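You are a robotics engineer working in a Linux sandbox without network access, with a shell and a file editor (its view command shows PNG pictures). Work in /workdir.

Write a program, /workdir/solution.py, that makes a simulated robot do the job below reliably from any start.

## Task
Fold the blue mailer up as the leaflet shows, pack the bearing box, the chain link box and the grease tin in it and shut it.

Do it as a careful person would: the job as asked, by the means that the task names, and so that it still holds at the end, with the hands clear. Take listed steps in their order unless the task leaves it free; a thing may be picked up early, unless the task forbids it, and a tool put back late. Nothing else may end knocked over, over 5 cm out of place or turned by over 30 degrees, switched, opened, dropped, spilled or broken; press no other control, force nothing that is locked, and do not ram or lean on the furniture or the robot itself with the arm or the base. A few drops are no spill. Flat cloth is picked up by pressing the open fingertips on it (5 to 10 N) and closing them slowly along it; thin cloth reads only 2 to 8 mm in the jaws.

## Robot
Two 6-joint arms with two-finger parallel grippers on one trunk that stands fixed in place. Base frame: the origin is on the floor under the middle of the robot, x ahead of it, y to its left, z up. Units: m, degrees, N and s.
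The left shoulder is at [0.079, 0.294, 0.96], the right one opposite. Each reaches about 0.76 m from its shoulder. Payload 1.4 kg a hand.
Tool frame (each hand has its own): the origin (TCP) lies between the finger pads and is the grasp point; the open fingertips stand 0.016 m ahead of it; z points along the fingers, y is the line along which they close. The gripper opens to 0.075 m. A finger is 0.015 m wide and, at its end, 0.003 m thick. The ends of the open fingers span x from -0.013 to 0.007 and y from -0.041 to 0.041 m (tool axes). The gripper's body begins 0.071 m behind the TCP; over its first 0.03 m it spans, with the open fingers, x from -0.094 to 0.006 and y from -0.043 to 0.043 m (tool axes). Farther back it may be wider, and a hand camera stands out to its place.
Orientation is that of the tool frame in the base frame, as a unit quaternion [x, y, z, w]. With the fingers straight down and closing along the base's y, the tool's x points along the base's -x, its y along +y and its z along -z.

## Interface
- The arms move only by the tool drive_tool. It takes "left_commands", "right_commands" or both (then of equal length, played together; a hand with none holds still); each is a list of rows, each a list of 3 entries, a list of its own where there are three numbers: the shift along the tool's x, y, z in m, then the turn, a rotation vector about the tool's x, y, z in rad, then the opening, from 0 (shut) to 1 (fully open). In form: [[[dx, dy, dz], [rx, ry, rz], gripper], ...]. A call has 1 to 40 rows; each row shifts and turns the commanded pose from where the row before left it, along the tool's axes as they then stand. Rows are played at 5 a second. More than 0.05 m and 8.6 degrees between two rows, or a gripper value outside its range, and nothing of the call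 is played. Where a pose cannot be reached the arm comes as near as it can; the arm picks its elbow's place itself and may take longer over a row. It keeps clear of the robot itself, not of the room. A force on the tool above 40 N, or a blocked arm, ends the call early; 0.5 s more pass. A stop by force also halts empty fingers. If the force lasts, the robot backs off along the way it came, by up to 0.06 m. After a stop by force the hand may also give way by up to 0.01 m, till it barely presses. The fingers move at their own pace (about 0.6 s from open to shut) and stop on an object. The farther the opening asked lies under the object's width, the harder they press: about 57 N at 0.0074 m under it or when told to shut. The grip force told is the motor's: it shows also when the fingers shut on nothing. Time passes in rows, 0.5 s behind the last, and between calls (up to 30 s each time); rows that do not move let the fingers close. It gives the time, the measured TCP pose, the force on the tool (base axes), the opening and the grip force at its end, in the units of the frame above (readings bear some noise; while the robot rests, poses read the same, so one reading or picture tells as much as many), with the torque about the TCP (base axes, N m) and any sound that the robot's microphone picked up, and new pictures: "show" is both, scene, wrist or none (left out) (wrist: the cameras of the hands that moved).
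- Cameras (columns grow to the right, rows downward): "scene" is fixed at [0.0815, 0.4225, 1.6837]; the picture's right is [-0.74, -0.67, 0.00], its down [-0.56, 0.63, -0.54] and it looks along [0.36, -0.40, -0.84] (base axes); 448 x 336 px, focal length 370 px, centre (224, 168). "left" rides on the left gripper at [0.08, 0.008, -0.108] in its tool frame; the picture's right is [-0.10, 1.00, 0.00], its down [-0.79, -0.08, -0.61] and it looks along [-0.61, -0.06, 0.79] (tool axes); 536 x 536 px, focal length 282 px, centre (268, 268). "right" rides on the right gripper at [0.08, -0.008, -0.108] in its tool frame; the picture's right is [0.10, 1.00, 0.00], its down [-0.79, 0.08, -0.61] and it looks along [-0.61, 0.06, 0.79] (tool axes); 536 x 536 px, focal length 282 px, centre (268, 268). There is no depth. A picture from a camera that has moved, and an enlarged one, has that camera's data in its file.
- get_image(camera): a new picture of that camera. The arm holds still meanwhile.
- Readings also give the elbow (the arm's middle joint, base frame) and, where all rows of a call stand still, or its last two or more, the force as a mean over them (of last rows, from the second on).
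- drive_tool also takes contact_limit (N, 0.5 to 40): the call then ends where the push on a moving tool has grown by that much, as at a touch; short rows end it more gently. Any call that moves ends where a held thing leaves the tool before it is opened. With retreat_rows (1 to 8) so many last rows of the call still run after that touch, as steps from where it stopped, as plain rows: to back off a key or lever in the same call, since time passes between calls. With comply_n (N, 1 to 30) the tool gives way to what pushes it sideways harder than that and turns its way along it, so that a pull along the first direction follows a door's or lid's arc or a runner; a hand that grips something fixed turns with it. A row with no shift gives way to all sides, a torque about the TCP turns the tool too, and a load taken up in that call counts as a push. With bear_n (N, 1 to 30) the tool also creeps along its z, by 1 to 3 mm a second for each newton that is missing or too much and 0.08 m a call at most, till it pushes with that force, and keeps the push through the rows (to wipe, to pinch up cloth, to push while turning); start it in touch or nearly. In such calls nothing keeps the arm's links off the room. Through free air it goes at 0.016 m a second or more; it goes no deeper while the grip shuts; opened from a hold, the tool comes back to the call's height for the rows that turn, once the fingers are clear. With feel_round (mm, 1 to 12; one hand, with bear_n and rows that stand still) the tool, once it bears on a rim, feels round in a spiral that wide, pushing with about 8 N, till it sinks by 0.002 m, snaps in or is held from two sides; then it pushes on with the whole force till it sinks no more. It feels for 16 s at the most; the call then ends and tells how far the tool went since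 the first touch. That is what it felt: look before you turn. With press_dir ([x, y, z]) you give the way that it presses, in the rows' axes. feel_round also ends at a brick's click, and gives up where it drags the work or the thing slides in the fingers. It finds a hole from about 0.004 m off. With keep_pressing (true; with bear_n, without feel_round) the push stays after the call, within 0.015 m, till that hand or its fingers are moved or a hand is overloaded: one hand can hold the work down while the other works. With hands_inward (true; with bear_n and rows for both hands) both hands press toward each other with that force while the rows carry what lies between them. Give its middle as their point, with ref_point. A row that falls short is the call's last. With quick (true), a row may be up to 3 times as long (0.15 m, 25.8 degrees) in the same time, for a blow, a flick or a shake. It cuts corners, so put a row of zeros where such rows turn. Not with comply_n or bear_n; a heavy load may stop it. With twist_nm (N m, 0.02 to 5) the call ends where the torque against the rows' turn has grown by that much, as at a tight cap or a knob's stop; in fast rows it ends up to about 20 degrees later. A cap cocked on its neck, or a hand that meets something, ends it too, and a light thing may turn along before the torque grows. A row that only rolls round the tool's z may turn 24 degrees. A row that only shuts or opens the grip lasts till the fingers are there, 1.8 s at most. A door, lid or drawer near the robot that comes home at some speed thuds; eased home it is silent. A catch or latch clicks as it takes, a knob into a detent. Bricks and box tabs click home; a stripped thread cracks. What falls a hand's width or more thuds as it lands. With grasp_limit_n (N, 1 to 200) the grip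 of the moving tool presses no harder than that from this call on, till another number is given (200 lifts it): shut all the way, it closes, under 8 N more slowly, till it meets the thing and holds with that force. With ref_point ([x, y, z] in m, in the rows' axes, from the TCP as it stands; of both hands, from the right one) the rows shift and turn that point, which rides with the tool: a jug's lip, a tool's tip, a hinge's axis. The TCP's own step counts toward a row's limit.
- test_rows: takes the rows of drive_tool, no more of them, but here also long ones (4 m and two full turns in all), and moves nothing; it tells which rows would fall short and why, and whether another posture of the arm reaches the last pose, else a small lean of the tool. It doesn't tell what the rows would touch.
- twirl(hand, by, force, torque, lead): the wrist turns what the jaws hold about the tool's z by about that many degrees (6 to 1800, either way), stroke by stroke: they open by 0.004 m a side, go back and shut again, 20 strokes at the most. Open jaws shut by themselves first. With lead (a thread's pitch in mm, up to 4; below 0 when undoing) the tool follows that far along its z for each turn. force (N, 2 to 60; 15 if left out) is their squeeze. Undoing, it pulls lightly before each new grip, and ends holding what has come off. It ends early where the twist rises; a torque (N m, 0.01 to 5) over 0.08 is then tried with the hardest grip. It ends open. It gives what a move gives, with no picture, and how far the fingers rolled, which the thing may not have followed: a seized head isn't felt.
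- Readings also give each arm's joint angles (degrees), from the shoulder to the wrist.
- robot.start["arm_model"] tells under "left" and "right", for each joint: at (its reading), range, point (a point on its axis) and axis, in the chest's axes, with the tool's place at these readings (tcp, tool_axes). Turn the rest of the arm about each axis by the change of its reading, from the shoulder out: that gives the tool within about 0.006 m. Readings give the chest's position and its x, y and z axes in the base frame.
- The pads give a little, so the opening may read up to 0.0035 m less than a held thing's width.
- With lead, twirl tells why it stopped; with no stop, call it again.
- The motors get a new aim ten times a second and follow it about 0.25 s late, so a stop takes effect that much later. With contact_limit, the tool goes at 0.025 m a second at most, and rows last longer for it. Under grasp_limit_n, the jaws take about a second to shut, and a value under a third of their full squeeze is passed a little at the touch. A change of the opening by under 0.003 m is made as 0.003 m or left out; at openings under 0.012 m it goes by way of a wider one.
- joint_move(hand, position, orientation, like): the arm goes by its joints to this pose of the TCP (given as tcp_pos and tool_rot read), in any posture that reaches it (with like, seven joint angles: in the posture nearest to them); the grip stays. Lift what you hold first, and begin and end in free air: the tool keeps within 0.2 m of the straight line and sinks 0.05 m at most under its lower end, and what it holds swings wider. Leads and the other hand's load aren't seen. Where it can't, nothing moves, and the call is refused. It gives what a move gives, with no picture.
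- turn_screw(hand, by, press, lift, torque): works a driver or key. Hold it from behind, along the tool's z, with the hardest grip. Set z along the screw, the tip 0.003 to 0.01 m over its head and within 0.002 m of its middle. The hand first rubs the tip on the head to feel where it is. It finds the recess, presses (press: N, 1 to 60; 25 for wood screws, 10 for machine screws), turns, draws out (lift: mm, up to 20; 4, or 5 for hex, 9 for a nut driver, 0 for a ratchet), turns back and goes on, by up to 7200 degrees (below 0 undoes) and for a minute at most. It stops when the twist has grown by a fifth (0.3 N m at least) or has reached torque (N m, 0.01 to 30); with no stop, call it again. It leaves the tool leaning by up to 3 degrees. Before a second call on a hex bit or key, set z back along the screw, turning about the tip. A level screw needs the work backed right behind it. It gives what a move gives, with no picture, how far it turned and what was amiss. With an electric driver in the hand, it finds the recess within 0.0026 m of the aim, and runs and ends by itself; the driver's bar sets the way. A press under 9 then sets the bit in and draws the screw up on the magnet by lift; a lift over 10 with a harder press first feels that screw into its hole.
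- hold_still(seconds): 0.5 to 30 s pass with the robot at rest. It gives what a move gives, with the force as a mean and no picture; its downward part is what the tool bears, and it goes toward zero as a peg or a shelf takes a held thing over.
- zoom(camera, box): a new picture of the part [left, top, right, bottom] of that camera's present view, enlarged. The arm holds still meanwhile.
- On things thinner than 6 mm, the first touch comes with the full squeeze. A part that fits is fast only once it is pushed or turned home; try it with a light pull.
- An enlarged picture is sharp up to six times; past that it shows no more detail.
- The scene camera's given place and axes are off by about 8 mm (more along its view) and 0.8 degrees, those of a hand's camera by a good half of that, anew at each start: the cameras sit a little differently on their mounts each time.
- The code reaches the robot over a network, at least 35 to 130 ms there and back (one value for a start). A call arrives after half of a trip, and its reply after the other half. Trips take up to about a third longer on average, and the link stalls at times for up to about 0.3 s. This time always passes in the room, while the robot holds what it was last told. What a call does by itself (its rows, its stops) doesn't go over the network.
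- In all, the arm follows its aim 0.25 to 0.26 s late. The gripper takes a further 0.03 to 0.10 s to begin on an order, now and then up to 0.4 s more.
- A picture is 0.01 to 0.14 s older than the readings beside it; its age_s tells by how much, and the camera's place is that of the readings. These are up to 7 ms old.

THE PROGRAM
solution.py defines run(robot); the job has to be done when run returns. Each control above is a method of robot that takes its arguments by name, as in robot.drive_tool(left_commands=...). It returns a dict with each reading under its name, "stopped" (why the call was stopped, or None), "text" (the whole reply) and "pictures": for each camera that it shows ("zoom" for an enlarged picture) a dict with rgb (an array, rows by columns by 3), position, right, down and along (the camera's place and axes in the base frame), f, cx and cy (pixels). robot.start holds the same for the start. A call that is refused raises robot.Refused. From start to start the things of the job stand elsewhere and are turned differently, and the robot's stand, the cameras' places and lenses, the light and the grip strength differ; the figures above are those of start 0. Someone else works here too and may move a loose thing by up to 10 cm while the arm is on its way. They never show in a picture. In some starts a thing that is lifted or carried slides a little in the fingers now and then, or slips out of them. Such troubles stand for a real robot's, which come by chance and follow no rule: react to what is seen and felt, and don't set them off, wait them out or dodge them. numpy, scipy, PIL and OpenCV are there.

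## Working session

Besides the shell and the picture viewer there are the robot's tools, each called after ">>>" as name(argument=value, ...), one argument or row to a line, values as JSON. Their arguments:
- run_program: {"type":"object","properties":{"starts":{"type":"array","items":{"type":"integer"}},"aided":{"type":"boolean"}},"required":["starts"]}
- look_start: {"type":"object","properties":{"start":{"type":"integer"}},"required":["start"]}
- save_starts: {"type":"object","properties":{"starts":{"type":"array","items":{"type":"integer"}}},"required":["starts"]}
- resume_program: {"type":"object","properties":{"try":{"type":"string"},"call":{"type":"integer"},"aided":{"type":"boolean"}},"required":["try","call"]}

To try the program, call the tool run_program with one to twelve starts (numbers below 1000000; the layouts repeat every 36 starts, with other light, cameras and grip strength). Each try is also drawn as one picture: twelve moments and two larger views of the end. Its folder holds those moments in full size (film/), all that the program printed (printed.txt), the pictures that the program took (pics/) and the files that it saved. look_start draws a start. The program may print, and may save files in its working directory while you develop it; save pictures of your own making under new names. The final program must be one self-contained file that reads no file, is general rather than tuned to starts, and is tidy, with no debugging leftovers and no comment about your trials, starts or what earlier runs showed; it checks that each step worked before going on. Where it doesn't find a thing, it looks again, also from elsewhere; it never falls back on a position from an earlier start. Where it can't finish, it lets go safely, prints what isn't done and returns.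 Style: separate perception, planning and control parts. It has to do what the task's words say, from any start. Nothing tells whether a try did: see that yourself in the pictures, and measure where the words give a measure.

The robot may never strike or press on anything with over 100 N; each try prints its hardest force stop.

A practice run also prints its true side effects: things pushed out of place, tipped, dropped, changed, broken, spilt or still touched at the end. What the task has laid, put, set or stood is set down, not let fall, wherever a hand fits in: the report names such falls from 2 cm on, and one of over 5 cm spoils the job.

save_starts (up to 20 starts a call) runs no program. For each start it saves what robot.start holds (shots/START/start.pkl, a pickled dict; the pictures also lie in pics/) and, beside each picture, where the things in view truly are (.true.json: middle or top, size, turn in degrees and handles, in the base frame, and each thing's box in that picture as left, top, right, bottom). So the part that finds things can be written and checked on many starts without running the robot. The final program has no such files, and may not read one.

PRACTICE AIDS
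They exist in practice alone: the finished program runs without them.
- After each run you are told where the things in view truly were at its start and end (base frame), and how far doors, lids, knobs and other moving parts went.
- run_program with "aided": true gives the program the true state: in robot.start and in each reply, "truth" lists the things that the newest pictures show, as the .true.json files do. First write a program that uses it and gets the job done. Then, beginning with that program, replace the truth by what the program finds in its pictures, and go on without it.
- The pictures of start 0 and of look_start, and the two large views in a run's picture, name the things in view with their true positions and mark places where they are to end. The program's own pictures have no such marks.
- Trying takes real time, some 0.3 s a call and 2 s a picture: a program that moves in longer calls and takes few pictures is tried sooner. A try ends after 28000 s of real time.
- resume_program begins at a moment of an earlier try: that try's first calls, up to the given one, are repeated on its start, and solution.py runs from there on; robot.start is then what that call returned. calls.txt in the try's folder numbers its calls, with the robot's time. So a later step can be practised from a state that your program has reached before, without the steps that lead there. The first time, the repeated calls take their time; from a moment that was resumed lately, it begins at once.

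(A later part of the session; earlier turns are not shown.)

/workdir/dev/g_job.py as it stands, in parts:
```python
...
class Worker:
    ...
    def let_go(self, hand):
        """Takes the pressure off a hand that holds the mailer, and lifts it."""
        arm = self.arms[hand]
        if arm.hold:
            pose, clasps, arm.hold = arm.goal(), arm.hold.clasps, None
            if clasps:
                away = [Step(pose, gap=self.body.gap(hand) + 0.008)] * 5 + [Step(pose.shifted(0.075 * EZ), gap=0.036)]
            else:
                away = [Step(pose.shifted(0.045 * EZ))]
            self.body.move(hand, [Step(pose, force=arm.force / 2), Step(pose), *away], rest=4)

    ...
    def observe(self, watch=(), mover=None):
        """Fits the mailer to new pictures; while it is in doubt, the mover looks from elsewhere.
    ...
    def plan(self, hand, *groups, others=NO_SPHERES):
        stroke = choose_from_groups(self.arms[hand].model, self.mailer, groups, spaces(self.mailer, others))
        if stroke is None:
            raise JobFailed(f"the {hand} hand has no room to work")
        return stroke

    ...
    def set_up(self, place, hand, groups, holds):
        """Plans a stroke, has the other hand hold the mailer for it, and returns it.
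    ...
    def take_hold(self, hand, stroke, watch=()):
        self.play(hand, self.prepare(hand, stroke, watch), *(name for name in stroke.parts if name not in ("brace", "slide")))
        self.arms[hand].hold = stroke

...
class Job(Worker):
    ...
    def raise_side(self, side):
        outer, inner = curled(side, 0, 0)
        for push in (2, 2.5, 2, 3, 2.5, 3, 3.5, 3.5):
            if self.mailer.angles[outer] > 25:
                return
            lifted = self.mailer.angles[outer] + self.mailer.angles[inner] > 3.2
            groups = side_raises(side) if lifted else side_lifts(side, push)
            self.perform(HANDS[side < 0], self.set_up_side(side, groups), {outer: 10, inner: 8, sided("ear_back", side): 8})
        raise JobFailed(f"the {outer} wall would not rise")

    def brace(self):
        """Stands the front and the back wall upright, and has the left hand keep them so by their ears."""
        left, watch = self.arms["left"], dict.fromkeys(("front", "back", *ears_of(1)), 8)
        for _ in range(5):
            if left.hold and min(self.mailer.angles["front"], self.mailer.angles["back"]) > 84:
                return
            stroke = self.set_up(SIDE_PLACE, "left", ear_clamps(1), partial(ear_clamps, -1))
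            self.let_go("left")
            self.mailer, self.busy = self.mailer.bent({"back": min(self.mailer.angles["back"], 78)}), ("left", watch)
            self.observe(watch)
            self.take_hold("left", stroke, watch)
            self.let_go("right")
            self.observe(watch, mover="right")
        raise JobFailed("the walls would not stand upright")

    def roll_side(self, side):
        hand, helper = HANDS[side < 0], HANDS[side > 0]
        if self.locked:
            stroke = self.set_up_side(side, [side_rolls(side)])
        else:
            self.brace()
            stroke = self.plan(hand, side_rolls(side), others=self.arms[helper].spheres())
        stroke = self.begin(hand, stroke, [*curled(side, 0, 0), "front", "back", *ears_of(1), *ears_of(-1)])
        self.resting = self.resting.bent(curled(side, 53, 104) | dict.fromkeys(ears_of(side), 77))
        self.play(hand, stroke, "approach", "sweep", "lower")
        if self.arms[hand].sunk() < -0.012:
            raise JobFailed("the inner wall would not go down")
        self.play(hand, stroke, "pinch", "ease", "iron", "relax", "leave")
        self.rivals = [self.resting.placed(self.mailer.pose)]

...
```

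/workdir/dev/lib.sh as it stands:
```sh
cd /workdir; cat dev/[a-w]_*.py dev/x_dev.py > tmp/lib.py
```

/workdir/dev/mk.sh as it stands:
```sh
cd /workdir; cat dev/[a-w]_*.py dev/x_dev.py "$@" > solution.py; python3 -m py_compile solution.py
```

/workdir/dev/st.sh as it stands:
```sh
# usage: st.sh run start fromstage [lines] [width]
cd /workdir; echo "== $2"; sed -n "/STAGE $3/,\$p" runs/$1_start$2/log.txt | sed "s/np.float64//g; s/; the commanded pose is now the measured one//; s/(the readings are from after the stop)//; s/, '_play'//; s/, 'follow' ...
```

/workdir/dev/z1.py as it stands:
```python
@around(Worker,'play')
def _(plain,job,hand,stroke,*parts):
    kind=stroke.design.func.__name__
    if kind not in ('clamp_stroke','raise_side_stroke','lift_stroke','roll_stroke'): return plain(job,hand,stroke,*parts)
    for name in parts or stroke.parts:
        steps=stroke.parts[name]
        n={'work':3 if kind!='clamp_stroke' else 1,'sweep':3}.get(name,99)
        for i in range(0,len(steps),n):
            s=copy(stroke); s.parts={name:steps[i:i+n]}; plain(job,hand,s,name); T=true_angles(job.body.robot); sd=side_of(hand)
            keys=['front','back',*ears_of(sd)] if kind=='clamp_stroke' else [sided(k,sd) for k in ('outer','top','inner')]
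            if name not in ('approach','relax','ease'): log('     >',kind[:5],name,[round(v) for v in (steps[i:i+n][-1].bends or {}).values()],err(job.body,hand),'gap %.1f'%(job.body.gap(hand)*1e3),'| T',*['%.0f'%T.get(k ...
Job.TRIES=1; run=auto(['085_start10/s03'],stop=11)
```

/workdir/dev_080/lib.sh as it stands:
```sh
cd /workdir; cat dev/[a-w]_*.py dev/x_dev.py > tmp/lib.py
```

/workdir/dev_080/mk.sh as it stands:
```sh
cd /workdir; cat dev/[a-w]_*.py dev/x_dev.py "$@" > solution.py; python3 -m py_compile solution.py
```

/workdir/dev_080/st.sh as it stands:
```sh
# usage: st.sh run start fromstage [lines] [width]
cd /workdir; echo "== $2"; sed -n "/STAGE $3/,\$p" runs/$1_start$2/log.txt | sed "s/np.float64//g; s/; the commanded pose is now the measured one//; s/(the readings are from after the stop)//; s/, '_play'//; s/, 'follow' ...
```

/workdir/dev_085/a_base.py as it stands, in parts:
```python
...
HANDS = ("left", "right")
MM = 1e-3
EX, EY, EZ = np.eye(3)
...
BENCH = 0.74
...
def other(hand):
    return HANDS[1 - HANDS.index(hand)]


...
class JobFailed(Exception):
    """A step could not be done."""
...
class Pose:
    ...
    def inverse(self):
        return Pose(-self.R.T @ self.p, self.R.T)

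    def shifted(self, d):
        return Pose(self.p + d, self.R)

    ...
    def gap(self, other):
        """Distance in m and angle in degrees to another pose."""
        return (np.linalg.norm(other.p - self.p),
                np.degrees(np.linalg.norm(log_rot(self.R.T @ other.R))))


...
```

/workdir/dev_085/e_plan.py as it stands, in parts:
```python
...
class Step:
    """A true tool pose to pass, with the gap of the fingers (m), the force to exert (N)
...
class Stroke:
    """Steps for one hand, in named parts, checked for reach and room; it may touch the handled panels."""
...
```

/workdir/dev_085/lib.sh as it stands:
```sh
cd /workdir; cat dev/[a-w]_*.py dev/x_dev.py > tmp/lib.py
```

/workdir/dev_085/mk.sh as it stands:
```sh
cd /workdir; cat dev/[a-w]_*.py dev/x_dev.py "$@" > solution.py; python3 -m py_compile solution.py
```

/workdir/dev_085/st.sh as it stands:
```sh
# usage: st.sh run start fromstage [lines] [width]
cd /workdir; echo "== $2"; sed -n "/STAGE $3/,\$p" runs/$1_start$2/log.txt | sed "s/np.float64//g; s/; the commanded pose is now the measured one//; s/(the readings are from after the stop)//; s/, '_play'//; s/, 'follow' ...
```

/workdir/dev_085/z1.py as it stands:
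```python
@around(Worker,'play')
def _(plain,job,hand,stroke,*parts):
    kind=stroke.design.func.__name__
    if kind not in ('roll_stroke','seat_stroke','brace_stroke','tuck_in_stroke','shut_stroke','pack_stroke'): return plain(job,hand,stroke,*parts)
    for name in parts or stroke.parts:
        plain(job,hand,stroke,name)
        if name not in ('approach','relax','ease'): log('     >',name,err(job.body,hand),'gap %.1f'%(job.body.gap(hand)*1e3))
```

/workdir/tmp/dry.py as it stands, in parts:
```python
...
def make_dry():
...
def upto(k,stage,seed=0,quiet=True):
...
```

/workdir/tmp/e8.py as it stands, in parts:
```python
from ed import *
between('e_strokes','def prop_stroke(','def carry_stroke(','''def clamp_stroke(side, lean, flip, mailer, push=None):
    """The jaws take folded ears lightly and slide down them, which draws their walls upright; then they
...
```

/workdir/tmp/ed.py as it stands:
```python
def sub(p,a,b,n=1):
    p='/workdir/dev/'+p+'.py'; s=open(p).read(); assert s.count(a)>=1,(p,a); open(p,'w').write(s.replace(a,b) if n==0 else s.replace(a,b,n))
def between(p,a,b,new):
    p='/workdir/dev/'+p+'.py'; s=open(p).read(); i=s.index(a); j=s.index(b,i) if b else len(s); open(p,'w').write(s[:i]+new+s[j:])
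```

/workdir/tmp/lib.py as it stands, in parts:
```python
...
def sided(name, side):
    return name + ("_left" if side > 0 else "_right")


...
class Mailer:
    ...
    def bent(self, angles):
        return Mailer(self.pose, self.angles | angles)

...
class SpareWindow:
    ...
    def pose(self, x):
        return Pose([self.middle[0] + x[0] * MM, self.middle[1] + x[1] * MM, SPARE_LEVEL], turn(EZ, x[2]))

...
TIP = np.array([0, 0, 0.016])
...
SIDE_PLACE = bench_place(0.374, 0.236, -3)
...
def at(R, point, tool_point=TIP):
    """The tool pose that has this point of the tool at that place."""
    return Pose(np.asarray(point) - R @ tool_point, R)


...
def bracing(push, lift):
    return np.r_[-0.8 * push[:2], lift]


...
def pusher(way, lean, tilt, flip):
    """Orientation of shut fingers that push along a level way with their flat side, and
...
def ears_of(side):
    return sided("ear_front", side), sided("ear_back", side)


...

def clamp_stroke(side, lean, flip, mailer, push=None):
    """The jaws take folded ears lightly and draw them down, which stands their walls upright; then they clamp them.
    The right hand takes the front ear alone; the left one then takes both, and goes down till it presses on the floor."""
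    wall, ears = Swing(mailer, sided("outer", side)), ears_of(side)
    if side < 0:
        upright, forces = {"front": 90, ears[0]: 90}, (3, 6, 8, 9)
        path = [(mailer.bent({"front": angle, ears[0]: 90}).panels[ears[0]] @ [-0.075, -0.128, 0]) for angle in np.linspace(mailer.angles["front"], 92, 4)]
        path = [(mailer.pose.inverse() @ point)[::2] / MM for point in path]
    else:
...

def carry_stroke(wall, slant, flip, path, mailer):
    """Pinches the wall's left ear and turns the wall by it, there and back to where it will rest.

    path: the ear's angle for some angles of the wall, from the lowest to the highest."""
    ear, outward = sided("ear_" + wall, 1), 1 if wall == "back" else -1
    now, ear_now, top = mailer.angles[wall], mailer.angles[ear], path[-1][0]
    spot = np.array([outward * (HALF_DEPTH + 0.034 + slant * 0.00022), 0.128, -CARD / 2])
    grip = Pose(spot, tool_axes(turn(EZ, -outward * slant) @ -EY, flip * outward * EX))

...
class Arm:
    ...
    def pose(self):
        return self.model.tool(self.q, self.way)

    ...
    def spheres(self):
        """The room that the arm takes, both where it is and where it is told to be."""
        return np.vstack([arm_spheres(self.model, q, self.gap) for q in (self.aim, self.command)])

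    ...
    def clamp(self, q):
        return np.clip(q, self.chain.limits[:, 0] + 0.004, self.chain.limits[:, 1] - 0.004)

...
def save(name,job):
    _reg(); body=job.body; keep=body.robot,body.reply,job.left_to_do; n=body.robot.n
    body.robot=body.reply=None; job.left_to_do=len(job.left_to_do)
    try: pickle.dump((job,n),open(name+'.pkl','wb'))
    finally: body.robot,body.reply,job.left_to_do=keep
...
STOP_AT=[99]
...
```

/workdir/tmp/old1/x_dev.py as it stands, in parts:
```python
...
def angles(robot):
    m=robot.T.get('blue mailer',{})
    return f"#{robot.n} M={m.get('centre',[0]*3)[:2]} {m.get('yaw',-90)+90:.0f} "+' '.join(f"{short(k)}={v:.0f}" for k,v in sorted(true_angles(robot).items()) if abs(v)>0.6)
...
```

>>> resume_program(
  try="085_start10",
  call=163,
  aided=true,
)

```text
start 10: the program ran to its end; ended at 901 s after 195 calls; force stops 0; side effects: spares mailer right front ear is still touched; spares mailer left front ear is still touched; spares mailer left back ear is still touched; spares mailer left side is still touched; picture: runs/088_start10/film.png
truly, at the start (base frame, m): blue mailer middle [0.481, 0.265, 0.741], turned -72.0 degrees; bearing box middle [0.403, -0.22, 0.752], turned 160.0 degrees; blue mailer inside top [0.485, 0.267, 0.743], turned -72.0 degrees; chain link box middle [0.433, -0.152, 0.752], turned 153.0 degrees; grease tin middle [0.462, -0.087, 0.753], turned 156.0 degrees; blue mailer front wall middle [0.397, 0.239, 0.741], turned to 0.0 degrees (shut 90.0, open 0.0); blue mailer right front ear middle [0.434, 0.129, 0.741], turned to -0.0 degrees (shut 90.0, open 0.0); spares tray middle [0.433, -0.152, 0.745], turned 156.0 degrees; blue mailer left front ear middle [0.363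, 0.348, 0.741], turned to -0.0 degrees (shut 90.0, open 0.0); blue mailer right outer wall middle [0.519, 0.146, 0.741], turned to -0.0 degrees (shut 90.0, open 0.0); blue mailer left outer wall middle [0.442, 0.384, 0.741], turned to -0.0 degrees (shut 90.0, open 0.0); blue mailer right wall top middle [0.53, 0.113, 0.741], turned to 0.0 degrees (shut 90.0, open 0.0); blue mailer left wall top middle [0.432, 0.418, 0.741], turned to 0.0 degrees (shut 90.0, open 0.0); blue mailer right inner wall middle [0.54, 0.081, 0.741], turned to 0.0 degrees (shut 90.0, open 0.0); blue mailer back wall middle [0.565, 0.293, 0.741], turned to -0.0 degrees (shut 90.0, open 0.0); blue mailer left inner wall middle [0.421, 0.45, 0.741], turned to 0.0 degrees (shut 90.0, open 0.0)
truly, at the end (base frame, m): blue mailer middle [0.379, 0.24, 0.741], turned -94.0 degrees; bearing box middle [0.403, -0.22, 0.752], turned 160.0 degrees; blue mailer inside top [0.383, 0.24, 0.743], turned -94.0 degrees; chain link box middle [0.433, -0.152, 0.752], turned 153.0 degrees; grease tin middle [0.462, -0.087, 0.753], turned 156.0 degrees; blue mailer right front ear middle [0.342, 0.152, 0.771], turned to 88.9 degrees (shut 90.0, open 0.0); blue mailer left front ear middle [0.355, 0.332, 0.771], turned to 88.9 degrees (shut 90.0, open 0.0); blue mailer right outer wall middle [0.37, 0.122, 0.761], turned to 38.1 degrees (shut 90.0, open 0.0); blue mailer left outer wall middle [0.388, 0.362, 0.753], turned to 22.1 degrees (shut 90.0, open 0.0); blue mailer left back ear middle [0.421, 0.328, 0.775], turned to 88.7 degrees (shut 90.0, open 0.0); blue mailer right back ear middle [0.408, 0.147, 0.775], turned to 88.0 degrees (shut 90.0, open 0.0); blue mailer right wall top middle [0.368, 0.095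, 0.783], turned to 7.2 degrees (shut 90.0, open 0.0); blue mailer left wall top middle [0.39, 0.395, 0.767], turned to 1.2 degrees (shut 90.0, open 0.0); blue mailer right inner wall middle [0.367, 0.071, 0.808], turned to 1.3 degrees (shut 90.0, open 0.0); blue mailer left inner wall middle [0.392, 0.426, 0.781], turned to 1.3 degrees (shut 90.0, open 0.0); blue mailer front wall middle [0.324, 0.244, 0.773], turned to 92.4 degrees (shut 90.0, open 0.0)
truly, parts that move: blue mailer front wall turns from 90 (shut) to 0 (open) degrees: 0 at the start, 0 to 140.3 on the way, 92.4 at the end; blue mailer right front ear turns from 90 (shut) to 0 (open) degrees: -0 at the start, -5.7 to 169.6 on the way, 88.9 at the end; blue mailer left front ear turns from 90 (shut) to 0 (open) degrees: -0 at the start, -25.3 to 164.3 on the way, 88.9 at the end; blue mailer right outer wall turns from 90 (shut) to 0 (open) degrees: -0 at the start, -1.1 to 82.1 on the way, 38.1 at the end; blue mailer left outer wall turns from 90 (shut) to 0 (open) degrees: -0 at the start, -0 to 85.7 on the way, 22.1 at the end; blue mailer right wall top turns from 90 (shut) to 0 (open) degrees: 0 at the start, -0.2 to 17.4 on the way, 7.2 at the end; blue mailer left wall top turns from 90 (shut) to 0 (open) degrees: 0 at the start, -0.5 to 12.7 on the way, 1.2 at the end; blue mailer right inner wall turns from 90 (shut) to 0 (open) degrees: 0 at the start, 0 to 11.1 on the way, 1.3 at the end
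```

```bash
cd /workdir; sh dev/st.sh 088 10 s03 400 130 | grep -v '^      #[0-9]* [io].*[0-9]$' | cut -c1-125 | head -130
```

```text
== 10
STAGE s03 fold in the left back ear #163 t396
plan L push ear_back_left -0.012 0.044 166 0.03 0.004 z[-0 -0.5 -0.9] z[ 0.3 -0.6 -0.7] m16 
plan R press right [ 0  -0.19 0 ] (15, 0, 0) m29 
drag [0.368 0.248] 4 press right [ 0  -0.185 0  ] (15, 0, 0) m20 press left [0  0.185 0  ] (0, 0, 0) m29
      #164 M=[0.432, 0.251, 0.742] -4 t0
  see#168 [0.431 0.249] -4 s0.90/277 
      #171 M=[0.377, 0.247, 0.742] 2 t0
  see#173 [0.376 0.246] 3 s0.79/177 [floor]
      #174 M=[0.372, 0.25, 0.742] 3 t0
  see#176 [0.371 0.247] 4 s0.82/178 [floor]
plan L push ear_back_left -0.012 0.044 166 0.03 0.004 z[-0 -0.5 -0.9] z[ 0.3 -0.6 -0.7] m16 
plan R press right [ 0  -0.19 0 ] (15, 0, 0) m29 
  see#180 [0.371 0.249] 2 s0.93/162 
  see#184 [0.37  0.249] 3 s0.97/104 
      #186 back=70 ebL=164
      #187 ebL=85
  see#189 [0.37  0.247] 3 s0.97/258 back=70 ebL=85 
  see#189 [0.371 0.247] 3 s0.88/223 back=70 ebL=33(85) [ebL]
STAGE s04 fold in the left front ear #189 t462
plan L push ear_front_left 0.012 0.044 166 0.03 0.004 z[ 0.3 -0.6 -0.7] z[-0 -0.7 -0.7] m15 
  see#192 [0.371 0.247] 3 s0.94/200 
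      #194 efL=164 front=65
      #195 efL=86
  see#197 [0.37  0.247] 3 s0.97/309 front=65 efL=86 
  see#197 [0.37  0.247] 3 s0.81/281 front=65 efL=-16(86) [front, efL]
STAGE s05 fold in the right front ear #197 t488
plan R push ear_front_right -0.012 0.044 166 0.03 0.004 z[ 0.3 0.6 -0.7] z[-0.1 0.8 -0.6] m15 
plan L press left [0  0.19 0 ] (0, 0, 0) m29 
  see#199 [0.371 0.248] 3 s0.94/151 
  see#204 [0.371 0.249] 2 s0.98/173 
      #206 efR=170
      #207 efR=88
  see#209 [0.372 0.248] 2 s0.97/335 front=66 efR=89 [efR]
  see#209 [0.372 0.248] 2 s0.95/342 front=65 efR=29(88) [efR]
  see#209 [0.372 0.248] 2 s0.97/344 front=66 efR=81(88) [efR]
  see#211 [0.371 0.249] 3 s0.97/530 front=66 efR=88 
  see#211 [0.37  0.249] 3 s0.92/520 front=65 efR=29(88) [efR]
  see#211 [0.371 0.249] 3 s0.97/530 front=66 efR=88 
STAGE s06 fold in the right back ear #211 t535
plan R push ear_back_right 0.012 0.044 166 0.03 0.004 z[-0.1 0.8 -0.6] z[ 0.6 0.5 -0.6] m10 
plan L press left [0  0.19 0 ] (0, 0, 0) m26 
drag [0.41  0.243] -26 press right [ 0.038 -0.185 0  ] (15, 0, 0) m13 press left [0  0.185 0  ] (15, -50, 90) m25
  see#216 [0.37  0.248] 3 s0.99/281 
      #219 M=[0.408, 0.246, 0.742] -21 t0
  see#221 [0.407 0.244] -21 s0.95/151 [floor]
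      #222 M=[0.41, 0.245, 0.742] -24 t0
  see#224 [0.41  0.244] -24 s0.91/146 [floor]
  see#227 [0.41  0.243] -25 s0.93/146 [floor]
plan R push ear_back_right 0.012 0.044 166 0.03 0.004 z[-0.1 0.8 -0.6] z[ 0.6 0.5 -0.6] m11 
plan L press left [0  0.19 0 ] (0, 0, 0) m26 
  see#231 [0.41  0.242] -25 s0.97/183 
  see#235 [0.41  0.243] -25 s0.99/214 
      #237 back=66 ebR=170
      #238 ebR=88
  see#240 [0.409 0.244] -25 s0.94/321 back=66 ebR=88 
  see#240 [0.409 0.244] -25 s0.89/304 back=66 ebR=-8(88) [ebR]
STAGE s07 raise the left side wall #240 t613
plan L lift outer_left inner_left 0.0 0.061 20 104 ((9, 6), (27, 2), (50, 2), (70, 0)) 0 -1 m17 
plan R press right [ 0  -0.025 0  ] (40, -25, 0) m17 
drag [0.374 0.236] -3 press right [ 0  -0.185 0  ] (0, 25, 0) m14 press left [0  0.185 0  ] (0, 0, 0) m28
  see#245 [0.409 0.243] -26 s0.97/275 
      #248 M=[0.389, 0.236, 0.742] -7 t0
  see#250 [0.386 0.235] -7 s0.94/191 [floor]
      #251 M=[0.383, 0.238, 0.742] -5 t0
  see#253 [0.381 0.236] -5 s0.94/189 [floor]
plan L lift outer_left inner_left 0.0 0.061 20 104 ((9, 6), (27, 2), (50, 2), (70, 0)) 0 -1 m17 
plan R press right [ 0  -0.025 0  ] (40, -25, 0) m17 
  see#257 [0.382 0.238] -5 s0.93/286 
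  see#262 [0.382 0.237] -4 s0.98/120 
     > lift_ touch [0, 0] err [ 0 -3  2] F [3 8 2] gap 0.0 | T 0 -0 0
     > lift_ work [2, 3] err [-2  0 -3] F [ 0  5 -2] gap 0.0 | T 1 2 2
     > lift_ work [4, 7] err [-2  0 -2] F [0 5 0] gap 0.0 | T 5 5 5
     > lift_ work [7, 11] err [-2  2 -4] F [-2  0  0] gap 0.0 | T 9 7 6
     > lift_ work [9, 15] err [-3 -8 -3] F [-2 -3  1] gap 0.0 | T 0 -0 -0
     > lift_ work [10, 22] err [-2 -7 -3] F [-2 -2  1] gap 0.0 | T 0 -0 -0
     > lift_ work [10, 42] err [-1  0 -2] F [ 2  2 -1] gap 0.0 | T 0 -0 -0
     > lift_ work [10, 63] err [-1  2 -2] F [ 3  2 -1] gap 0.0 | T 0 -0 -0
     > lift_ work [10, 84] err [-1  2 -2] F [ 3  2 -1] gap 0.0 | T 0 -0 -0
     > lift_ leave [0, 42] err [ 0  0 -3] F [ 0 -1 -1] gap 0.0 | T 0 -0 -0
  see#275 [0.381 0.236] -5 s0.74/345 ebL=84 outerL=7(0) innerL=3(-0) [outerL, innerL]
  see#275 [0.381 0.236] -5 s0.86/349 ebL=85 outerL=-1 innerL=1 
  see#277 [0.382 0.236] -5 s0.89/560 ebL=85 outerL=-0 innerL=-0 
  see#277 [0.382 0.236] -5 s0.89/561 ebL=85 outerL=-1 innerL=0 
  see#277 [0.382 0.236] -5 s0.89/559 ebL=85 outerL=-1 innerL=0 
plan L lift outer_left inner_left 0.0 0.061 20 104 ((9, 6), (27, 2.5), (50, 2.5), (70, 0)) 0 -1 m17 
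  see#280 [0.382 0.236] -5 s0.98/122 
     > lift_ touch [0, 0] err [ 0 -2  1] F [2 9 0] gap 0.0 | T 0 -0 -0
     > lift_ work [2, 3] err [-1  1 -2] F [-1  7 -1] gap 0.0 | T 0 3 3
     > lift_ work [4, 7] err [-2  0 -2] F [-2  5 -1] gap 0.0 | T 4 6 6
     > lift_ work [7, 11] err [-3  2 -5] F [-2  2  0] gap 0.0 | T 8 7 7
     > lift_ work [9, 15] err [-2  1 -3] F [-4  1  1] gap 0.0 | T 13 10 9
     > lift_ work [10, 22] err [-1  2 -3] F [-3  0  0] gap 0.0 | T 18 11 10
     > lift_ work [10, 42] err [ 0  9 -3] F [4 5 0] gap 0.0 | T 33 13 12
     > lift_ work [10, 63] err [ 0  6 -1] F [4 4 1] gap 0.0 | T 59 11 10
      #290 ebL=88 innerL=7 outerL=86 topL=8
     > lift_ work [10, 84] err [-1  4 -1] F [3 2 1] gap 0.0 | T 86 8 7
      #291 ebL=85 innerL=1 outerL=40 topL=1
     > lift_ leave [0, 42] err [ 0 -1 -2] F [-1 -1 -1] gap 0.0 | T 40 1 1
  see#293 [0.381 0.236] -5 s0.85/333 ebL=84 outerL=41 innerL=1 
  see#293 [0.381 0.236] -5 s0.85/332 ebL=85 outerL=40 innerL=2 
STAGE s08 raise the right side wall #293 t737
plan R lift outer_right inner_right 0.0 0.061 20 104 ((9, 6), (27, 2), (50, 2), (70, 0)) 0 -1 m10 
plan L press left [0  0.025 0  ] (15, 0, 0) m28 
  see#297 [0.383 0.237] -5 s0.91/147 
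  see#301 [0.384 0.235] -5 s0.98/109 
     > lift_ touch [0, 0] err [-2  4  0] F [ -3 -10   3] gap 0.0 | T 0 -0 0
     > lift_ work [2, 3] err [ 0  2 -3] F [ 1 -7 -1] gap 0.0 | T 0 2 2
     > lift_ work [4, 7] err [ 0  0 -3] F [ 0 -4 -2] gap 0.0 | T 5 5 5
     > lift_ work [7, 11] err [ 3 10 -1] F [ 3  4 -1] gap 0.0 | T 0 0 0
     > lift_ work [9, 15] err [ 0  8 -1] F [3 4 0] gap 0.0 | T 0 0 0
     > lift_ work [10, 22] err [ 0  7 -1] F [3 3 0] gap 0.0 | T 0 0 0
     > lift_ work [10, 42] err [ 2 -1 -3] F [-4 -3 -1] gap 0.0 | T 0 0 0
     > lift_ work [10, 63] err [ 0 -1  0] F [-4 -4 -1] gap 0.0 | T 0 0 0
     > lift_ work [10, 84] err [ 0 -2 -2] F [-5 -5 -2] gap 0.0 | T 0 0 0
     > lift_ leave [0, 42] err [-4  0 -3] F [-1  0 -1] gap 0.0 | T 0 0 0
  see#316 [0.384 0.238] -5 s0.92/374 ebR=88 outerR=1 innerR=-1 
  see#316 [0.384 0.238] -5 s0.92/377 ebR=88 outerR=0 innerR=-0 
  see#318 [0.383 0.237] -5 s0.93/605 ebR=88 outerR=0 innerR=0 
  see#318 [0.383 0.237] -5 s0.93/606 ebR=88 outerR=-0 innerR=0 
  see#318 [0.383 0.237] -5 s0.93/606 ebR=88 outerR=-0 innerR=0 
plan R lift outer_right inner_right 0.0 0.061 20 104 ((9, 6), (27, 2.5), (50, 2.5), (70, 0)) 0 -1 m8 
  see#321 [0.381 0.237] -5 s0.98/118 
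     > lift_ touch [0, 0] err [-3  1  0] F [ -4 -10   3] gap 0.0 | T -0 0 0
     > lift_ work [2, 3] err [-2  0 -2] F [ 0 -6 -1] gap 0.0 | T 0 3 3
     > lift_ work [4, 7] err [-2 -1 -3] F [ 0 -5 -1] gap 0.0 | T 4 6 6
     > lift_ work [7, 11] err [-2 -2 -3] F [ 4  1 -1] gap 0.0 | T 9 7 7
     > lift_ work [9, 15] err [-3 -2 -3] F [ 3  2 -1] gap 0.0 | T 13 9 8
     > lift_ work [10, 22] err [-4 -4 -5] F [ 4  1 -1] gap 0.0 | T 18 11 10
     > lift_ work [10, 42] err [ -6 -13  -9] F [-4 -5  0] gap 0.0 | T 31 12 11
```

```bash
cd /workdir; sh dev/st.sh 088 10 s08 400 190 | grep -v '^      #[0-9]* [io].*[0-9]$' | cut -c1-190 | sed -n '28,90p'
```

```text
     > lift_ work [9, 15] err [-3 -2 -3] F [ 3  2 -1] gap 0.0 | T 13 9 8
     > lift_ work [10, 22] err [-4 -4 -5] F [ 4  1 -1] gap 0.0 | T 18 11 10
     > lift_ work [10, 42] err [ -6 -13  -9] F [-4 -5  0] gap 0.0 | T 31 12 11
     > lift_ work [10, 63] err [-1 -8 -3] F [-4 -5  1] gap 0.0 | T 55 17 9
     > lift_ work [10, 84] err [-1 -5 -2] F [-4 -5  0] gap 0.0 | T 82 14 6
     > lift_ leave [0, 42] err [-4  0 -2] F [ 0  0 -2] gap 0.0 | T 82 7 1
  see#336 [0.383 0.238] -5 s0.91/368 ebR=88 outerR=39(82) innerR=4(1) 
  see#336 [0.383 0.238] -5 s0.91/369 ebR=88 outerR=38(82) innerR=4(1) 
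STAGE s09 roll in the right side wall #336 t854
plan L clamp 1 27 -1 m15 
plan R clamp -1 27 -1 m12 
  see#340 [0.384 0.236] -5 s0.85/299 
      #342 M=[0.382, 0.24, 0.742] -3 t0
     > clamp grasp [] err [2 0 5] F [1 2 0] gap 2.6 | T 65 67 88 88
     > clamp work [] err [ 1 -2  2] F [-3 -6  4] gap 2.6 | T 66 67 89 88
      #344 front=83
     > clamp work [] err [ 3 -1 -5] F [ 0 -3  4] gap 2.8 | T 83 67 89 88
      #345 front=92
     > clamp work [] err [ 3 -3 -8] F [-2 -4  6] gap 2.8 | T 92 67 88 88
     > clamp work [] err [ 1 -3 -3] F [-1 -2  9] gap 2.8 | T 92 67 88 88
     > clamp press [90, 90] err [ 0 -3 -4] F [-2 -4 15] gap 2.0 | T 92 67 88 88
  see#349 [0.377 0.237] -5 s0.97/411 front=92 back=67 ebL=85 efL=87 
  see#351 [0.379 0.238] -4 s0.92/270 
      #353 ebL=88 efL=88
     > clamp grasp [] err [-2  2 -2] F [-2  1  0] gap 2.2 | T 92 67 88 88
     > clamp work [] err [-2  2 -2] F [0 3 0] gap 2.2 | T 92 67 89 89
     > clamp work [] err [-6  5 -8] F [2 3 6] gap 2.8 | T 92 67 89 89
     > clamp work [] err [-4  5 -5] F [ 1  2 11] gap 3.0 | T 92 67 89 89
     > clamp work [] err [-2  3 -1] F [ 0  1 18] gap 2.8 | T 92 67 89 89
     > clamp press [90, 90, 90, 90] err [-3  3 -2] F [-2  2 18] gap 2.2 | T 92 67 89 89
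FAIL the right arm cannot reach [0.356 0.153 0.85 ] [attempt, close_side, roll_side, brace, let_go, move, track]
EXC JobFailed(the right arm cannot reach [0.356 0.153 0.85 ]) [(work, 2461), (attempt, 2470), (close_side, 2592), (roll_side, 2575), (brace, 2566), (let_go, 2197), (move, 2101), (track, 2008
```

```bash
cd /workdir; python3 - <<'E'
import sys; sys.path.insert(0,'tmp')
from ed import *
f='e_strokes'
between(f,'def clamp_stroke(','def carry_stroke(','''def clamp_stroke(wall, side, both, lean, flip, mailer, push=None):
    """The jaws take a wall's folded ear lightly and draw it down, which stands the wall upright; then they clamp it.

    both: they take it by its tip, together with the facing ear, and go on down till they press on the floor."""
    ear, inward = sided("ear_" + wall, side), -side * mailer.pose.R[:, 1]
    along, out = (12, 47.5) if both else (21, 36)
    spot = np.array([(56.4 + along) * (1 if wall == "back" else -1), side * (89.9 + out), 0]) * MM
    path = [(mailer.pose.inverse() @ mailer.bent({wall: angle, ear: 90}).panels[ear] @ spot)[::2] / MM
            for angle in np.linspace(mailer.angles[wall], 93, 4)]
    upright = dict.fromkeys(("front", "back", *ears_of(side)) if both else (wall, ear), 90)
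    last = (path[-1][0], 7.5 * np.sin(np.radians(lean))) if both else path[-1]

    def step(ahead, height, gap=0, out=-3, tilt=0, down=0, **more):
        """Lengths in mm; out: how far the outer fingertip is off the plane of the folded ears."""
        R, corner = pusher(inward, lean, tilt, flip)
        point = mailer.pose @ (np.array([ahead, side * (89.9 + out), height]) * MM)
        return Step(at(R, point, TIP - np.sign(corner[1]) * gap / 2 * MM * EY), gap=gap * MM, force=-down * EZ, **more)

    (ahead, height), end = path[0], step(*last, down=14, bends=upright)
    stroke = Stroke(
        handled=(*ears_of(side), sided("outer", side)),
        approach=[step(ahead, 78, 32, 24, 10), step(ahead, height, 32, 8 + 0.25 * height, 10)],
        grasp=[step(ahead, height, 12, 5)] + [step(ahead, height, out=0)] * 12,
        work=[step(*point, down=down, speed=0.01) for point, down in zip(path, (2, 4, 5, 6))] + [step(*last, down=8, speed=0.01)] * 2,
        press=[step(*last, down=8)] * 4 + [end],
        brace=[Step(end.pose, force=bracing(np.zeros(3) if push is None else push, -14)), step(last[0], 78)])
    stroke.grips, stroke.clasps = {"grasp": 8, "work": 8, "press": 50}, True
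    return stroke


def ear_clamps(wall, side, both=False, push=None):
    leans = ((38, 42), (34,), (30, 26)) if both else ((27, 31, 23, 35),)
    return [[partial(clamp_stroke, wall, side, both, lean, flip, push=push) for lean in group for flip in (-1, 1)] for group in leans]


''')
between('g_job','    def brace(self):','    def roll_side(','''    def clamp(self, wall, side, both=False):
        hand, watch = HANDS[side < 0], dict.fromkeys(("front", "back", *ears_of(side)), 8)
        self.busy = hand, watch
        self.take_hold(hand, self.plan(hand, *ear_clamps(wall, side, both), others=self.arms[other(hand)].spheres()), watch)

    def brace(self):
        """Stands the front and the back wall upright, and has the left hand keep them so by their ears.

        The right hand holds the front wall up meanwhile. The back wall is first drawn up on its
        own, after which it rests high enough for the jaws to reach both ears at once."""
        left, watch = self.arms["left"], dict.fromkeys(("front", "back", *ears_of(1), "outer_left"), 8)
        for _ in range(5):
            if left.hold and min(self.mailer.angles["front"], self.mailer.angles["back"]) > 84:
                return
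            self.let_go("left")
            self.set_up(SIDE_PLACE, "left", ear_clamps("back", 1, True), partial(ear_clamps, "front", -1, False))
            self.mailer = self.mailer.bent({"back": min(self.mailer.angles["back"], 78)})
            self.observe(watch)
            if self.mailer.angles["back"] < 74:
                self.clamp("back", 1)
                self.let_go("left")
                self.mailer = self.mailer.bent({"back": 78})
            self.clamp("back", 1, both=True)
            self.let_go("right")
            self.observe(watch, mover="right")
        raise JobFailed("the walls would not stand upright")

''')
sub('g_job','''                away = [Step(pose, gap=self.body.gap(hand) + 0.008)] * 5 + [Step(pose.shifted(0.075 * EZ), gap=0.036)]
''','''                rise = max(0.045, BENCH + 0.08 - (pose @ TIP)[2])
                away = [Step(pose, gap=self.body.gap(hand) + 0.008)] * 5 + [Step(pose.shifted(rise * EZ), gap=0.032)]
''')
sub('g_job','for push in (2, 2.5, 2, 3, 2.5, 3, 3.5, 3.5):','for push in (2.5, 2.5, 3, 3, 3.5, 3, 3.5, 4):')
sub('g_job','''        hand, helper = HANDS[side < 0], HANDS[side > 0]
        if self.locked:''','''        hand, helper = HANDS[side < 0], HANDS[side > 0]
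        self.raise_side(side)
        if self.locked:''')
E
sed -n '/^class Stroke/,/^def steered/p' dev/e_plan.py | head -150; grep -n "def __matmul__" -A8 dev/a_base.py
```

```text
class Stroke:
    """Steps for one hand, in named parts, checked for reach and room; it may touch the handled panels."""

    def __init__(self, handled=(), **parts):
        self.handled, self.parts, self.grips, self.clasps, self.design = handled, parts, {}, False, None
        self.postures, self.spheres, self.merit = [], [], -np.inf

    def steps(self):
        return [step for part in self.parts.values() for step in part]

    def rate(self, model, space_at, to_beat=-np.inf):
        """The merit is the least of all margins, in mm of room or degrees of joint range."""
        q, gap, bends, merit = None, 0.0, {}, np.inf
        for step in self.steps():
            q = find_posture(model, step.pose, q) if step.fits else None
            if q is None:
                return
            gap, bends = gap if step.gap is None else step.gap, step.bends or bends
            spheres = arm_spheres(model, q, gap)
            space = space_at(bends, self.handled)
            room = space.clearance(spheres, touching=True)
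            self.postures.append(q)
            self.spheres.append(spheres)
            command = q + model.chain.lead(q, step.force)
            if step.force.any():
                self.spheres.append(arm_spheres(model, command, gap))
                room = min(room, space.arm_clearance(self.spheres[-1]))
            merit = min(merit, room / MM + 6, body_clearance(model.chain, command, gap) / MM,
                        joint_margin(model, q), (np.degrees(q[2]) - 22) / 1.5)
            if merit <= to_beat:
                return
        self.merit = merit

    def push(self):
        """The strongest level force."""
        return max((step.force for step in self.steps()), key=lambda force: np.linalg.norm(force[:2]))

    def swept(self):
        """Spheres round all the room that the arm takes on its way."""
        spheres = np.vstack(self.spheres)
        return spheres[np.unique(np.round(spheres / 0.004), axis=0, return_index=True)[1]]


def spaces(mailer, others=NO_SPHERES):
    """Gives the Space for any bends of this mailer."""
    space = cache(lambda bends, handled: Space(mailer.bent(dict(bends)).cloud(handled), others))
    return lambda bends, handled: space(tuple(bends.items()), handled)


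def spaces_beside(mailer, work):
    """Gives the Space that another hand's stroke, and the card that it moves, leave free."""
    shapes = [mailer.bent(dict(bends)) for bends in {tuple((step.bends or {}).items()) for step in work.steps()}]
    space = cache(lambda handled: Space(np.vstack([shape.cloud(handled) for shape in [mailer, *shapes]]), work.swept()))
    return lambda bends, handled: space(handled)


def drawn_up(design, mailer):
    """A design makes a stroke for a mailer; the stroke keeps its design."""
    stroke = design(mailer)
    stroke.design = design
    return stroke


def choose_stroke(model, mailer, designs, space_at, enough=12.0):
    """Of these ways to do a thing, the first with enough margin, or else the one with the most; None if none works."""
    best = None
    for design in designs:
        stroke = drawn_up(design, mailer)
        stroke.rate(model, space_at, best.merit if best else 0.0)
        if stroke.merit > (best.merit if best else 0.0):
            best = stroke
            if best.merit >= enough:
                break
    return best


def choose_from_groups(model, mailer, groups, space_at, margin=4.0):
    """The best stroke of the first group that has one with this margin, or else of all; None if none works.

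    A group is a list of designs, or a function that makes one."""
    strokes = []
    for group in groups:
        stroke = choose_stroke(model, mailer, group(model, mailer, space_at) if callable(group) else group, space_at)
        if stroke and stroke.merit > margin:
            return stroke
        strokes += [stroke] if stroke else []
    return max(strokes, key=lambda stroke: stroke.merit, default=None)


90:    def __matmul__(self, other):
91-        if isinstance(other, Pose):
92-            return Pose(self.p + self.R @ other.p, self.R @ other.R)
93-        return np.asarray(other, float) @ self.R.T + self.p
94-
95-    def inverse(self):
96-        return Pose(-self.R.T @ self.p, self.R.T)
97-
98-    def shifted(self, d):
```

```bash
cd /workdir; python3 - <<'E'
import sys; sys.path.insert(0,'tmp')
from ed import *
f='e_strokes'
sub(f,'''push is None else push, -14)), step(last[0], 78)])''','''push is None else push, -14))],
        leave=[step(last[0], 78)])''')
sub(f,'approach=[step(ahead, 78, 32, 24, 10), step(ahead, height, 32, 8 + 0.25 * height, 10)]','approach=[step(ahead, 78, 32, 24, 10, bends={"front": 90} if side > 0 else {}), step(ahead, height, 32, 8 + 0.25 * height, 10)]')
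sub('g_job','not in ("brace", "slide")','not in ("brace", "slide", "leave")')
E
sh dev/lib.sh; cd tmp; cat > q3.py <<'E'
from dry import *
make_dry()
job=upto(int(sys.argv[1]),9); lib.log=print; lib.STOP_AT[0]=11
try: job.work()
except (SystemExit,JobFailed): pass
E
(timeout 570 python3 q3.py 10 > q2a.txt 2>&1 & timeout 570 python3 q3.py 3 > q2b.txt 2>&1; wait); cut -c1-150 q2a.txt; cut -c1-150 q2b.txt
```

```text
STAGE s09 roll in the right side wall #151 t521
plan L clamp back 1 True 38 -1 m12 
plan R clamp front -1 False 23 -1 m10 
plan L clamp back 1 False 35 -1 m14 
plan L clamp back 1 True 38 -1 m12 
plan R roll -1 -0.018 20 -1 m9 
STAGE s10 roll in the left side wall #179 t616
plan L roll 1 -0.01 26 -1 m8 
plan R clasp outer_right 0.01 26 -1 m16 
STAGE s11 pack the spares #192 t663
STAGE s09 roll in the right side wall #151 t522
plan L clamp back 1 True 38 -1 m1 
plan L clamp back 1 True 34 -1 m10 
plan R clamp front -1 False 23 -1 m10 
plan L clamp back 1 False 35 -1 m14 
plan L clamp back 1 True 38 -1 m1 
plan L clamp back 1 True 34 -1 m10 
plan R roll -1 -0.018 26 -1 m12 
STAGE s10 roll in the left side wall #179 t617
plan L roll 1 -0.01 26 -1 m8 
plan R clasp outer_right 0.01 26 -1 m14 
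STAGE s11 pack the spares #192 t663
```

```bash
cd /workdir; sed -i "s/085_start10\/s03/088_start10\/s09/" dev/z1.py; sh dev/mk.sh dev/z1.py
```

```text
(no output)
```

>>> resume_program(
  try="088_start10",
  call=336,
  aided=true,
)

```text
start 10: the program ran to its end; ended at 1011 s after 54 calls; force stops 0; side effects: spares mailer is still touched; spares mailer left front ear is still touched; spares mailer left back ear is still touched; spares mailer left side is still touched; spares mailer right inner is still touched; picture: runs/089_start10/film.png
truly, at the start (base frame, m): blue mailer middle [0.481, 0.265, 0.741], turned -72.0 degrees; bearing box middle [0.403, -0.22, 0.752], turned 160.0 degrees; blue mailer inside top [0.485, 0.267, 0.743], turned -72.0 degrees; chain link box middle [0.433, -0.152, 0.752], turned 153.0 degrees; grease tin middle [0.462, -0.087, 0.753], turned 156.0 degrees; blue mailer front wall middle [0.397, 0.239, 0.741], turned to 0.0 degrees (shut 90.0, open 0.0); blue mailer right front ear middle [0.434, 0.129, 0.741], turned to -0.0 degrees (shut 90.0, open 0.0); spares tray middle [0.433, -0.152, 0.745], turned 156.0 degrees; blue mailer left front ear middle [0.363, 0.348, 0.741], turned to -0.0 degrees (shut 90.0, open 0.0); blue mailer right outer wall middle [0.519, 0.146, 0.741], turned to -0.0 degrees (shut 90.0, open 0.0); blue mailer left outer wall middle [0.442, 0.384, 0.741], turned to -0.0 degrees (shut 90.0, open 0.0); blue mailer right wall top middle [0.53, 0.113, 0.741], turned to 0.0 degrees (shut 90.0, open 0.0); blue mailer left wall top middle [0.432, 0.418, 0.741], turned to 0.0 degrees (shut 90.0, open 0.0); blue mailer right inner wall middle [0.54, 0.081, 0.741], turned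 to 0.0 degrees (shut 90.0, open 0.0); blue mailer back wall middle [0.565, 0.293, 0.741], turned to -0.0 degrees (shut 90.0, open 0.0); blue mailer left inner wall middle [0.421, 0.45, 0.741], turned to 0.0 degrees (shut 90.0, open 0.0)
truly, at the end (base frame, m): blue mailer middle [0.389, 0.266, 0.741], turned -89.0 degrees; bearing box middle [0.403, -0.22, 0.752], turned 160.0 degrees; chain link box middle [0.433, -0.152, 0.752], turned 153.0 degrees; grease tin middle [0.462, -0.087, 0.753], turned 156.0 degrees; blue mailer left front ear middle [0.358, 0.354, 0.771], turned to 92.1 degrees (shut 90.0, open 0.0); blue mailer left outer wall middle [0.388, 0.386, 0.758], turned to 30.6 degrees (shut 90.0, open 0.0); blue mailer left back ear middle [0.418, 0.355, 0.771], turned to 92.0 degrees (shut 90.0, open 0.0); blue mailer left wall top middle [0.388, 0.416, 0.775], turned to 1.2 degrees (shut 90.0, open 0.0); blue mailer right wall top middle [0.391, 0.13, 0.792], turned to 25.9 degrees (shut 90.0, open 0.0); blue mailer right inner wall middle [0.391, 0.129, 0.826], turned to 15.2 degrees (shut 90.0, open 0.0); blue mailer left inner wall middle [0.387, 0.445, 0.794], turned to 1.2 degrees (shut 90.0, open 0.0); blue mailer right outer wall middle [0.391, 0.152, 0.765], turned to 48.5 degrees (shut 90.0, open 0.0); blue mailer front wall middle [0.334, 0.265, 0.773], turned to 92.4 degrees (shut 90.0, open 0.0); blue mailer back wall middle [0.444, 0.266, 0.773], turned to 92.4 degrees (shut 90.0, open 0.0); blue mailer left lid wing middle [0.44, 0.372, 0.86], turned to 0.0 degrees (shut 90.0, open 0.0); blue mailer right front ear middle [0.36, 0.175, 0.771], turned to 88.3 degrees (shut 90.0, open 0.0)
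truly, parts that move: blue mailer front wall turns from 90 (shut) to 0 (open) degrees: 0 at the start, 0 to 92.4 on the way, 92.4 at the end; blue mailer right front ear turns from 90 (shut) to 0 (open) degrees: -0 at the start, -1.1 to 169.6 on the way, 88.3 at the end; blue mailer left front ear turns from 90 (shut) to 0 (open) degrees: -0 at the start, -5.6 to 164.3 on the way, 92.1 at the end; blue mailer right outer wall turns from 90 (shut) to 0 (open) degrees: -0 at the start, -0.1 to 82.1 on the way, 48.5 at the end; blue mailer left outer wall turns from 90 (shut) to 0 (open) degrees: -0 at the start, -0 to 85.7 on the way, 30.6 at the end; blue mailer right wall top turns from 90 (shut) to 0 (open) degrees: 0 at the start, -0.1 to 25.9 on the way, 25.9 at the end; blue mailer left wall top turns from 90 (shut) to 0 (open) degrees: 0 at the start, -0.5 to 12.7 on the way, 1.2 at the end; blue mailer right inner wall turns from 90 (shut) to 0 (open) degrees: 0 at the start, 0 to 15.2 on the way, 15.2 at the end
```

```bash
cd /workdir; sh dev/st.sh 089 10 s09 400 160 | grep -v '^      #[0-9]* [io].*[0-9]$' | cut -c1-160 | head -110
```

```text
== 10
STAGE s09 roll in the right side wall #336 t854
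      #337 M=[0.384, 0.239, 0.741] -5 t0
plan L clamp back 1 True 38 -1 m10 
plan R clamp front -1 False 27 -1 m7 
  see#340 [0.383 0.237] -5 s0.84/302 
     > clamp grasp [] err [3 0 5] F [2 2 0] gap 2.4 | T 65 67 89 88
     > clamp work [] err [ 2 -2  2] F [-2 -6  2] gap 2.4 | T 66 67 89 88
     > clamp work [] err [-3  0  6] F [-2 -7  7] gap 2.4 | T 66 67 90 88
      #345 front=74
     > clamp work [] err [-1 -2  6] F [-1 -4  9] gap 2.6 | T 74 67 90 88
      #346 front=85
     > clamp work [] err [ 1 -1  4] F [-1 -4  8] gap 2.6 | T 85 67 89 88
      #347 front=90
     > clamp work [] err [ 3 -1 -1] F [ 1 -1  8] gap 2.6 | T 90 67 89 88
     > clamp work [] err [ 4 -2 -2] F [ 0 -4  8] gap 2.4 | T 92 67 88 88
     > clamp press [90, 90] err [ 4 -2 -3] F [-1 -2 14] gap 2.4 | T 92 67 88 88
  see#351 [0.38  0.238] -4 s0.97/416 front=92 back=67 ebL=86 efL=87 outerL=39 
plan L clamp back 1 False 35 -1 m14 
  see#353 [0.382 0.238] -4 s0.93/215 
      #355 ebL=90
     > clamp grasp [] err [0 0 0] F [-1  0  0] gap 2.8 | T 92 67 88 90
     > clamp work [] err [-1  0 -2] F [1 2 0] gap 2.8 | T 92 67 88 90
     > clamp work [] err [ 2  2 -1] F [0 3 7] gap 2.8 | T 92 67 88 91
     > clamp work [] err [3 2 2] F [-1  1  7] gap 2.8 | T 92 67 88 91
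     > clamp work [] err [1 0 1] F [0 0 9] gap 2.8 | T 92 67 88 91
     > clamp work [] err [0 1 0] F [-1  0 12] gap 2.8 | T 92 67 88 91
     > clamp work [] err [0 1 0] F [ 0  0 12] gap 2.8 | T 92 67 88 91
     > clamp press [90, 90] err [-3  1 -1] F [ 2  0 18] gap 2.2 | T 92 67 88 90
      #363 ebL=85
plan L clamp back 1 True 38 -1 m7 
  see#365 [0.382 0.238] -4 s0.86/233 back=80(67) 
      #367 ebL=88 efL=88
     > clamp grasp [] err [-2  2 -2] F [-2  1  0] gap 2.8 | T 92 67 88 88
     > clamp work [] err [-3  2 -3] F [0 3 0] gap 2.8 | T 92 67 88 88
     > clamp work [] err [-2  4 -2] F [-2  2  7] gap 2.8 | T 92 67 88 88
     > clamp work [] err [-3  4 -2] F [0 2 6] gap 3.0 | T 92 67 89 88
     > clamp work [] err [-4  3 -3] F [0 1 6] gap 3.0 | T 92 67 89 89
     > clamp work [] err [-4  3 -1] F [-3  0 13] gap 3.0 | T 92 67 89 89
     > clamp work [] err [-5  2 -1] F [-4  2 13] gap 2.8 | T 92 67 89 89
     > clamp press [90, 90, 90, 90] err [-6  2 -3] F [-4  1 21] gap 2.2 | T 92 67 89 89
  see#377 [0.379 0.24 ] -4 s0.90/220 front=93 back=92(67) ebL=90 efL=90 outerL=31 [ebL, efL]
  see#377 [0.379 0.24 ] -4 s0.90/220 front=93 back=92(67) ebL=89 efL=90 outerL=31 [ebL, efL]
  see#379 [0.38 0.24] -4 s0.90/368 front=93 back=92(67) ebL=89 efL=90 outerL=31 [ebL, efL]
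  see#379 [0.38 0.24] -4 s0.89/369 front=93 back=92(67) ebL=89 efL=90 outerL=30 [ebL, efL]
  see#379 [0.38 0.24] -4 s0.90/368 front=93 back=92(67) ebL=88 efL=90 outerL=31 [ebL, efL]
  see#381 [0.38 0.24] -4 s0.92/546 front=93 back=92(67) ebL=90 efL=90 outerL=31 [ebL, efL]
  see#381 [0.38 0.24] -4 s0.92/544 front=93 back=92(67) ebL=89 efL=90 outerL=30 [ebL, efL]
  see#381 [0.38 0.24] -4 s0.92/545 front=93 back=92(67) ebL=89 efL=90 outerL=30 [ebL, efL]
  see#381 [0.38 0.24] -4 s0.91/548 front=93 back=92(67) ebL=89 efL=90 outerL=31 [ebL, efL]
plan R roll -1 -0.01 32 -1 m7 
      #382 back=92
  see#383 [0.384 0.239] -4 s0.85/287 innerR=4(1) 
     > roll_ sweep [57, 10] err [0 1 3] F [-2 -5  0] gap 22.6 | T 64 8 2
      #386 ebL=91 innerR=9 outerR=57 topR=16 M=[0.387, 0.25, 0.741] -2 t0
     > roll_ sweep [90, 10] err [  4 -38 -11] F [ -3 -16   6] gap 27.2 | T 57 16 9
      #387 efL=92 topR=18 M=[0.387, 0.255, 0.741] -2 t0
     > roll_ sweep [90, 25] err [  4 -46 -18] F [ -1 -15   9] gap 39.6 | T 55 18 9
     > roll_ sweep [90, 40] err [  8 -42 -27] F [ -2 -11   6] gap 45.6 | T 59 14 6
     > roll_ sweep [90, 45] err [ 12 -67 -23] F [ -2 -20   7] gap 41.0 | T 56 16 10
     > roll_ lower [90, 75] err [  6 -95  19] F [ -4 -25  13] gap 35.2 | T 48 26 15
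FAIL the inner wall would not go down [go, work, attempt, close_side, roll_side]
EXC JobFailed(the inner wall would not go down) [(work, 2463), (attempt, 2472), (close_side, 2607), (roll_side, 2596)]
```

```bash
cd /workdir; python3 - <<'E'
from PIL import Image
im=Image.open('runs/089_start10/film.png'); im.crop((0,600,1280,1000)).save('tmp/m.png')
E
for d in runs/085_start*; do echo -n "$(basename $d | cut -c10-): "; sed -n '/STAGE s01/,/STAGE s02/p' $d/log.txt | grep -o "^ *#.* back=[0-9]*" | grep -o "back=[0-9]*" | tail -3 | tr '\n' ' '; sed -n '/STAGE s02/,/STAGE s03/p' $d/log.txt | grep -o "^ *#.* front=[0-9]*" | grep -o "front=[0-9]*" | tail -2 | tr '\n' ' '; echo; done
```

```text
10: back=43 back=87 back=80 front=140 front=74 
11: back=47 back=87 back=80 front=140 front=73 
12: back=46 back=87 back=80 front=141 front=74 
15: back=44 back=87 back=80 front=141 front=74 
16: back=139 back=87 back=80 front=141 front=75 
17: back=42 back=87 back=80 front=140 front=74 
23: back=43 back=86 back=80 front=141 front=75 
24: back=43 back=87 back=80 front=141 front=75 
26: back=45 back=88 back=80 front=141 front=75 
8: back=43 back=87 back=80 front=141 front=74 
```

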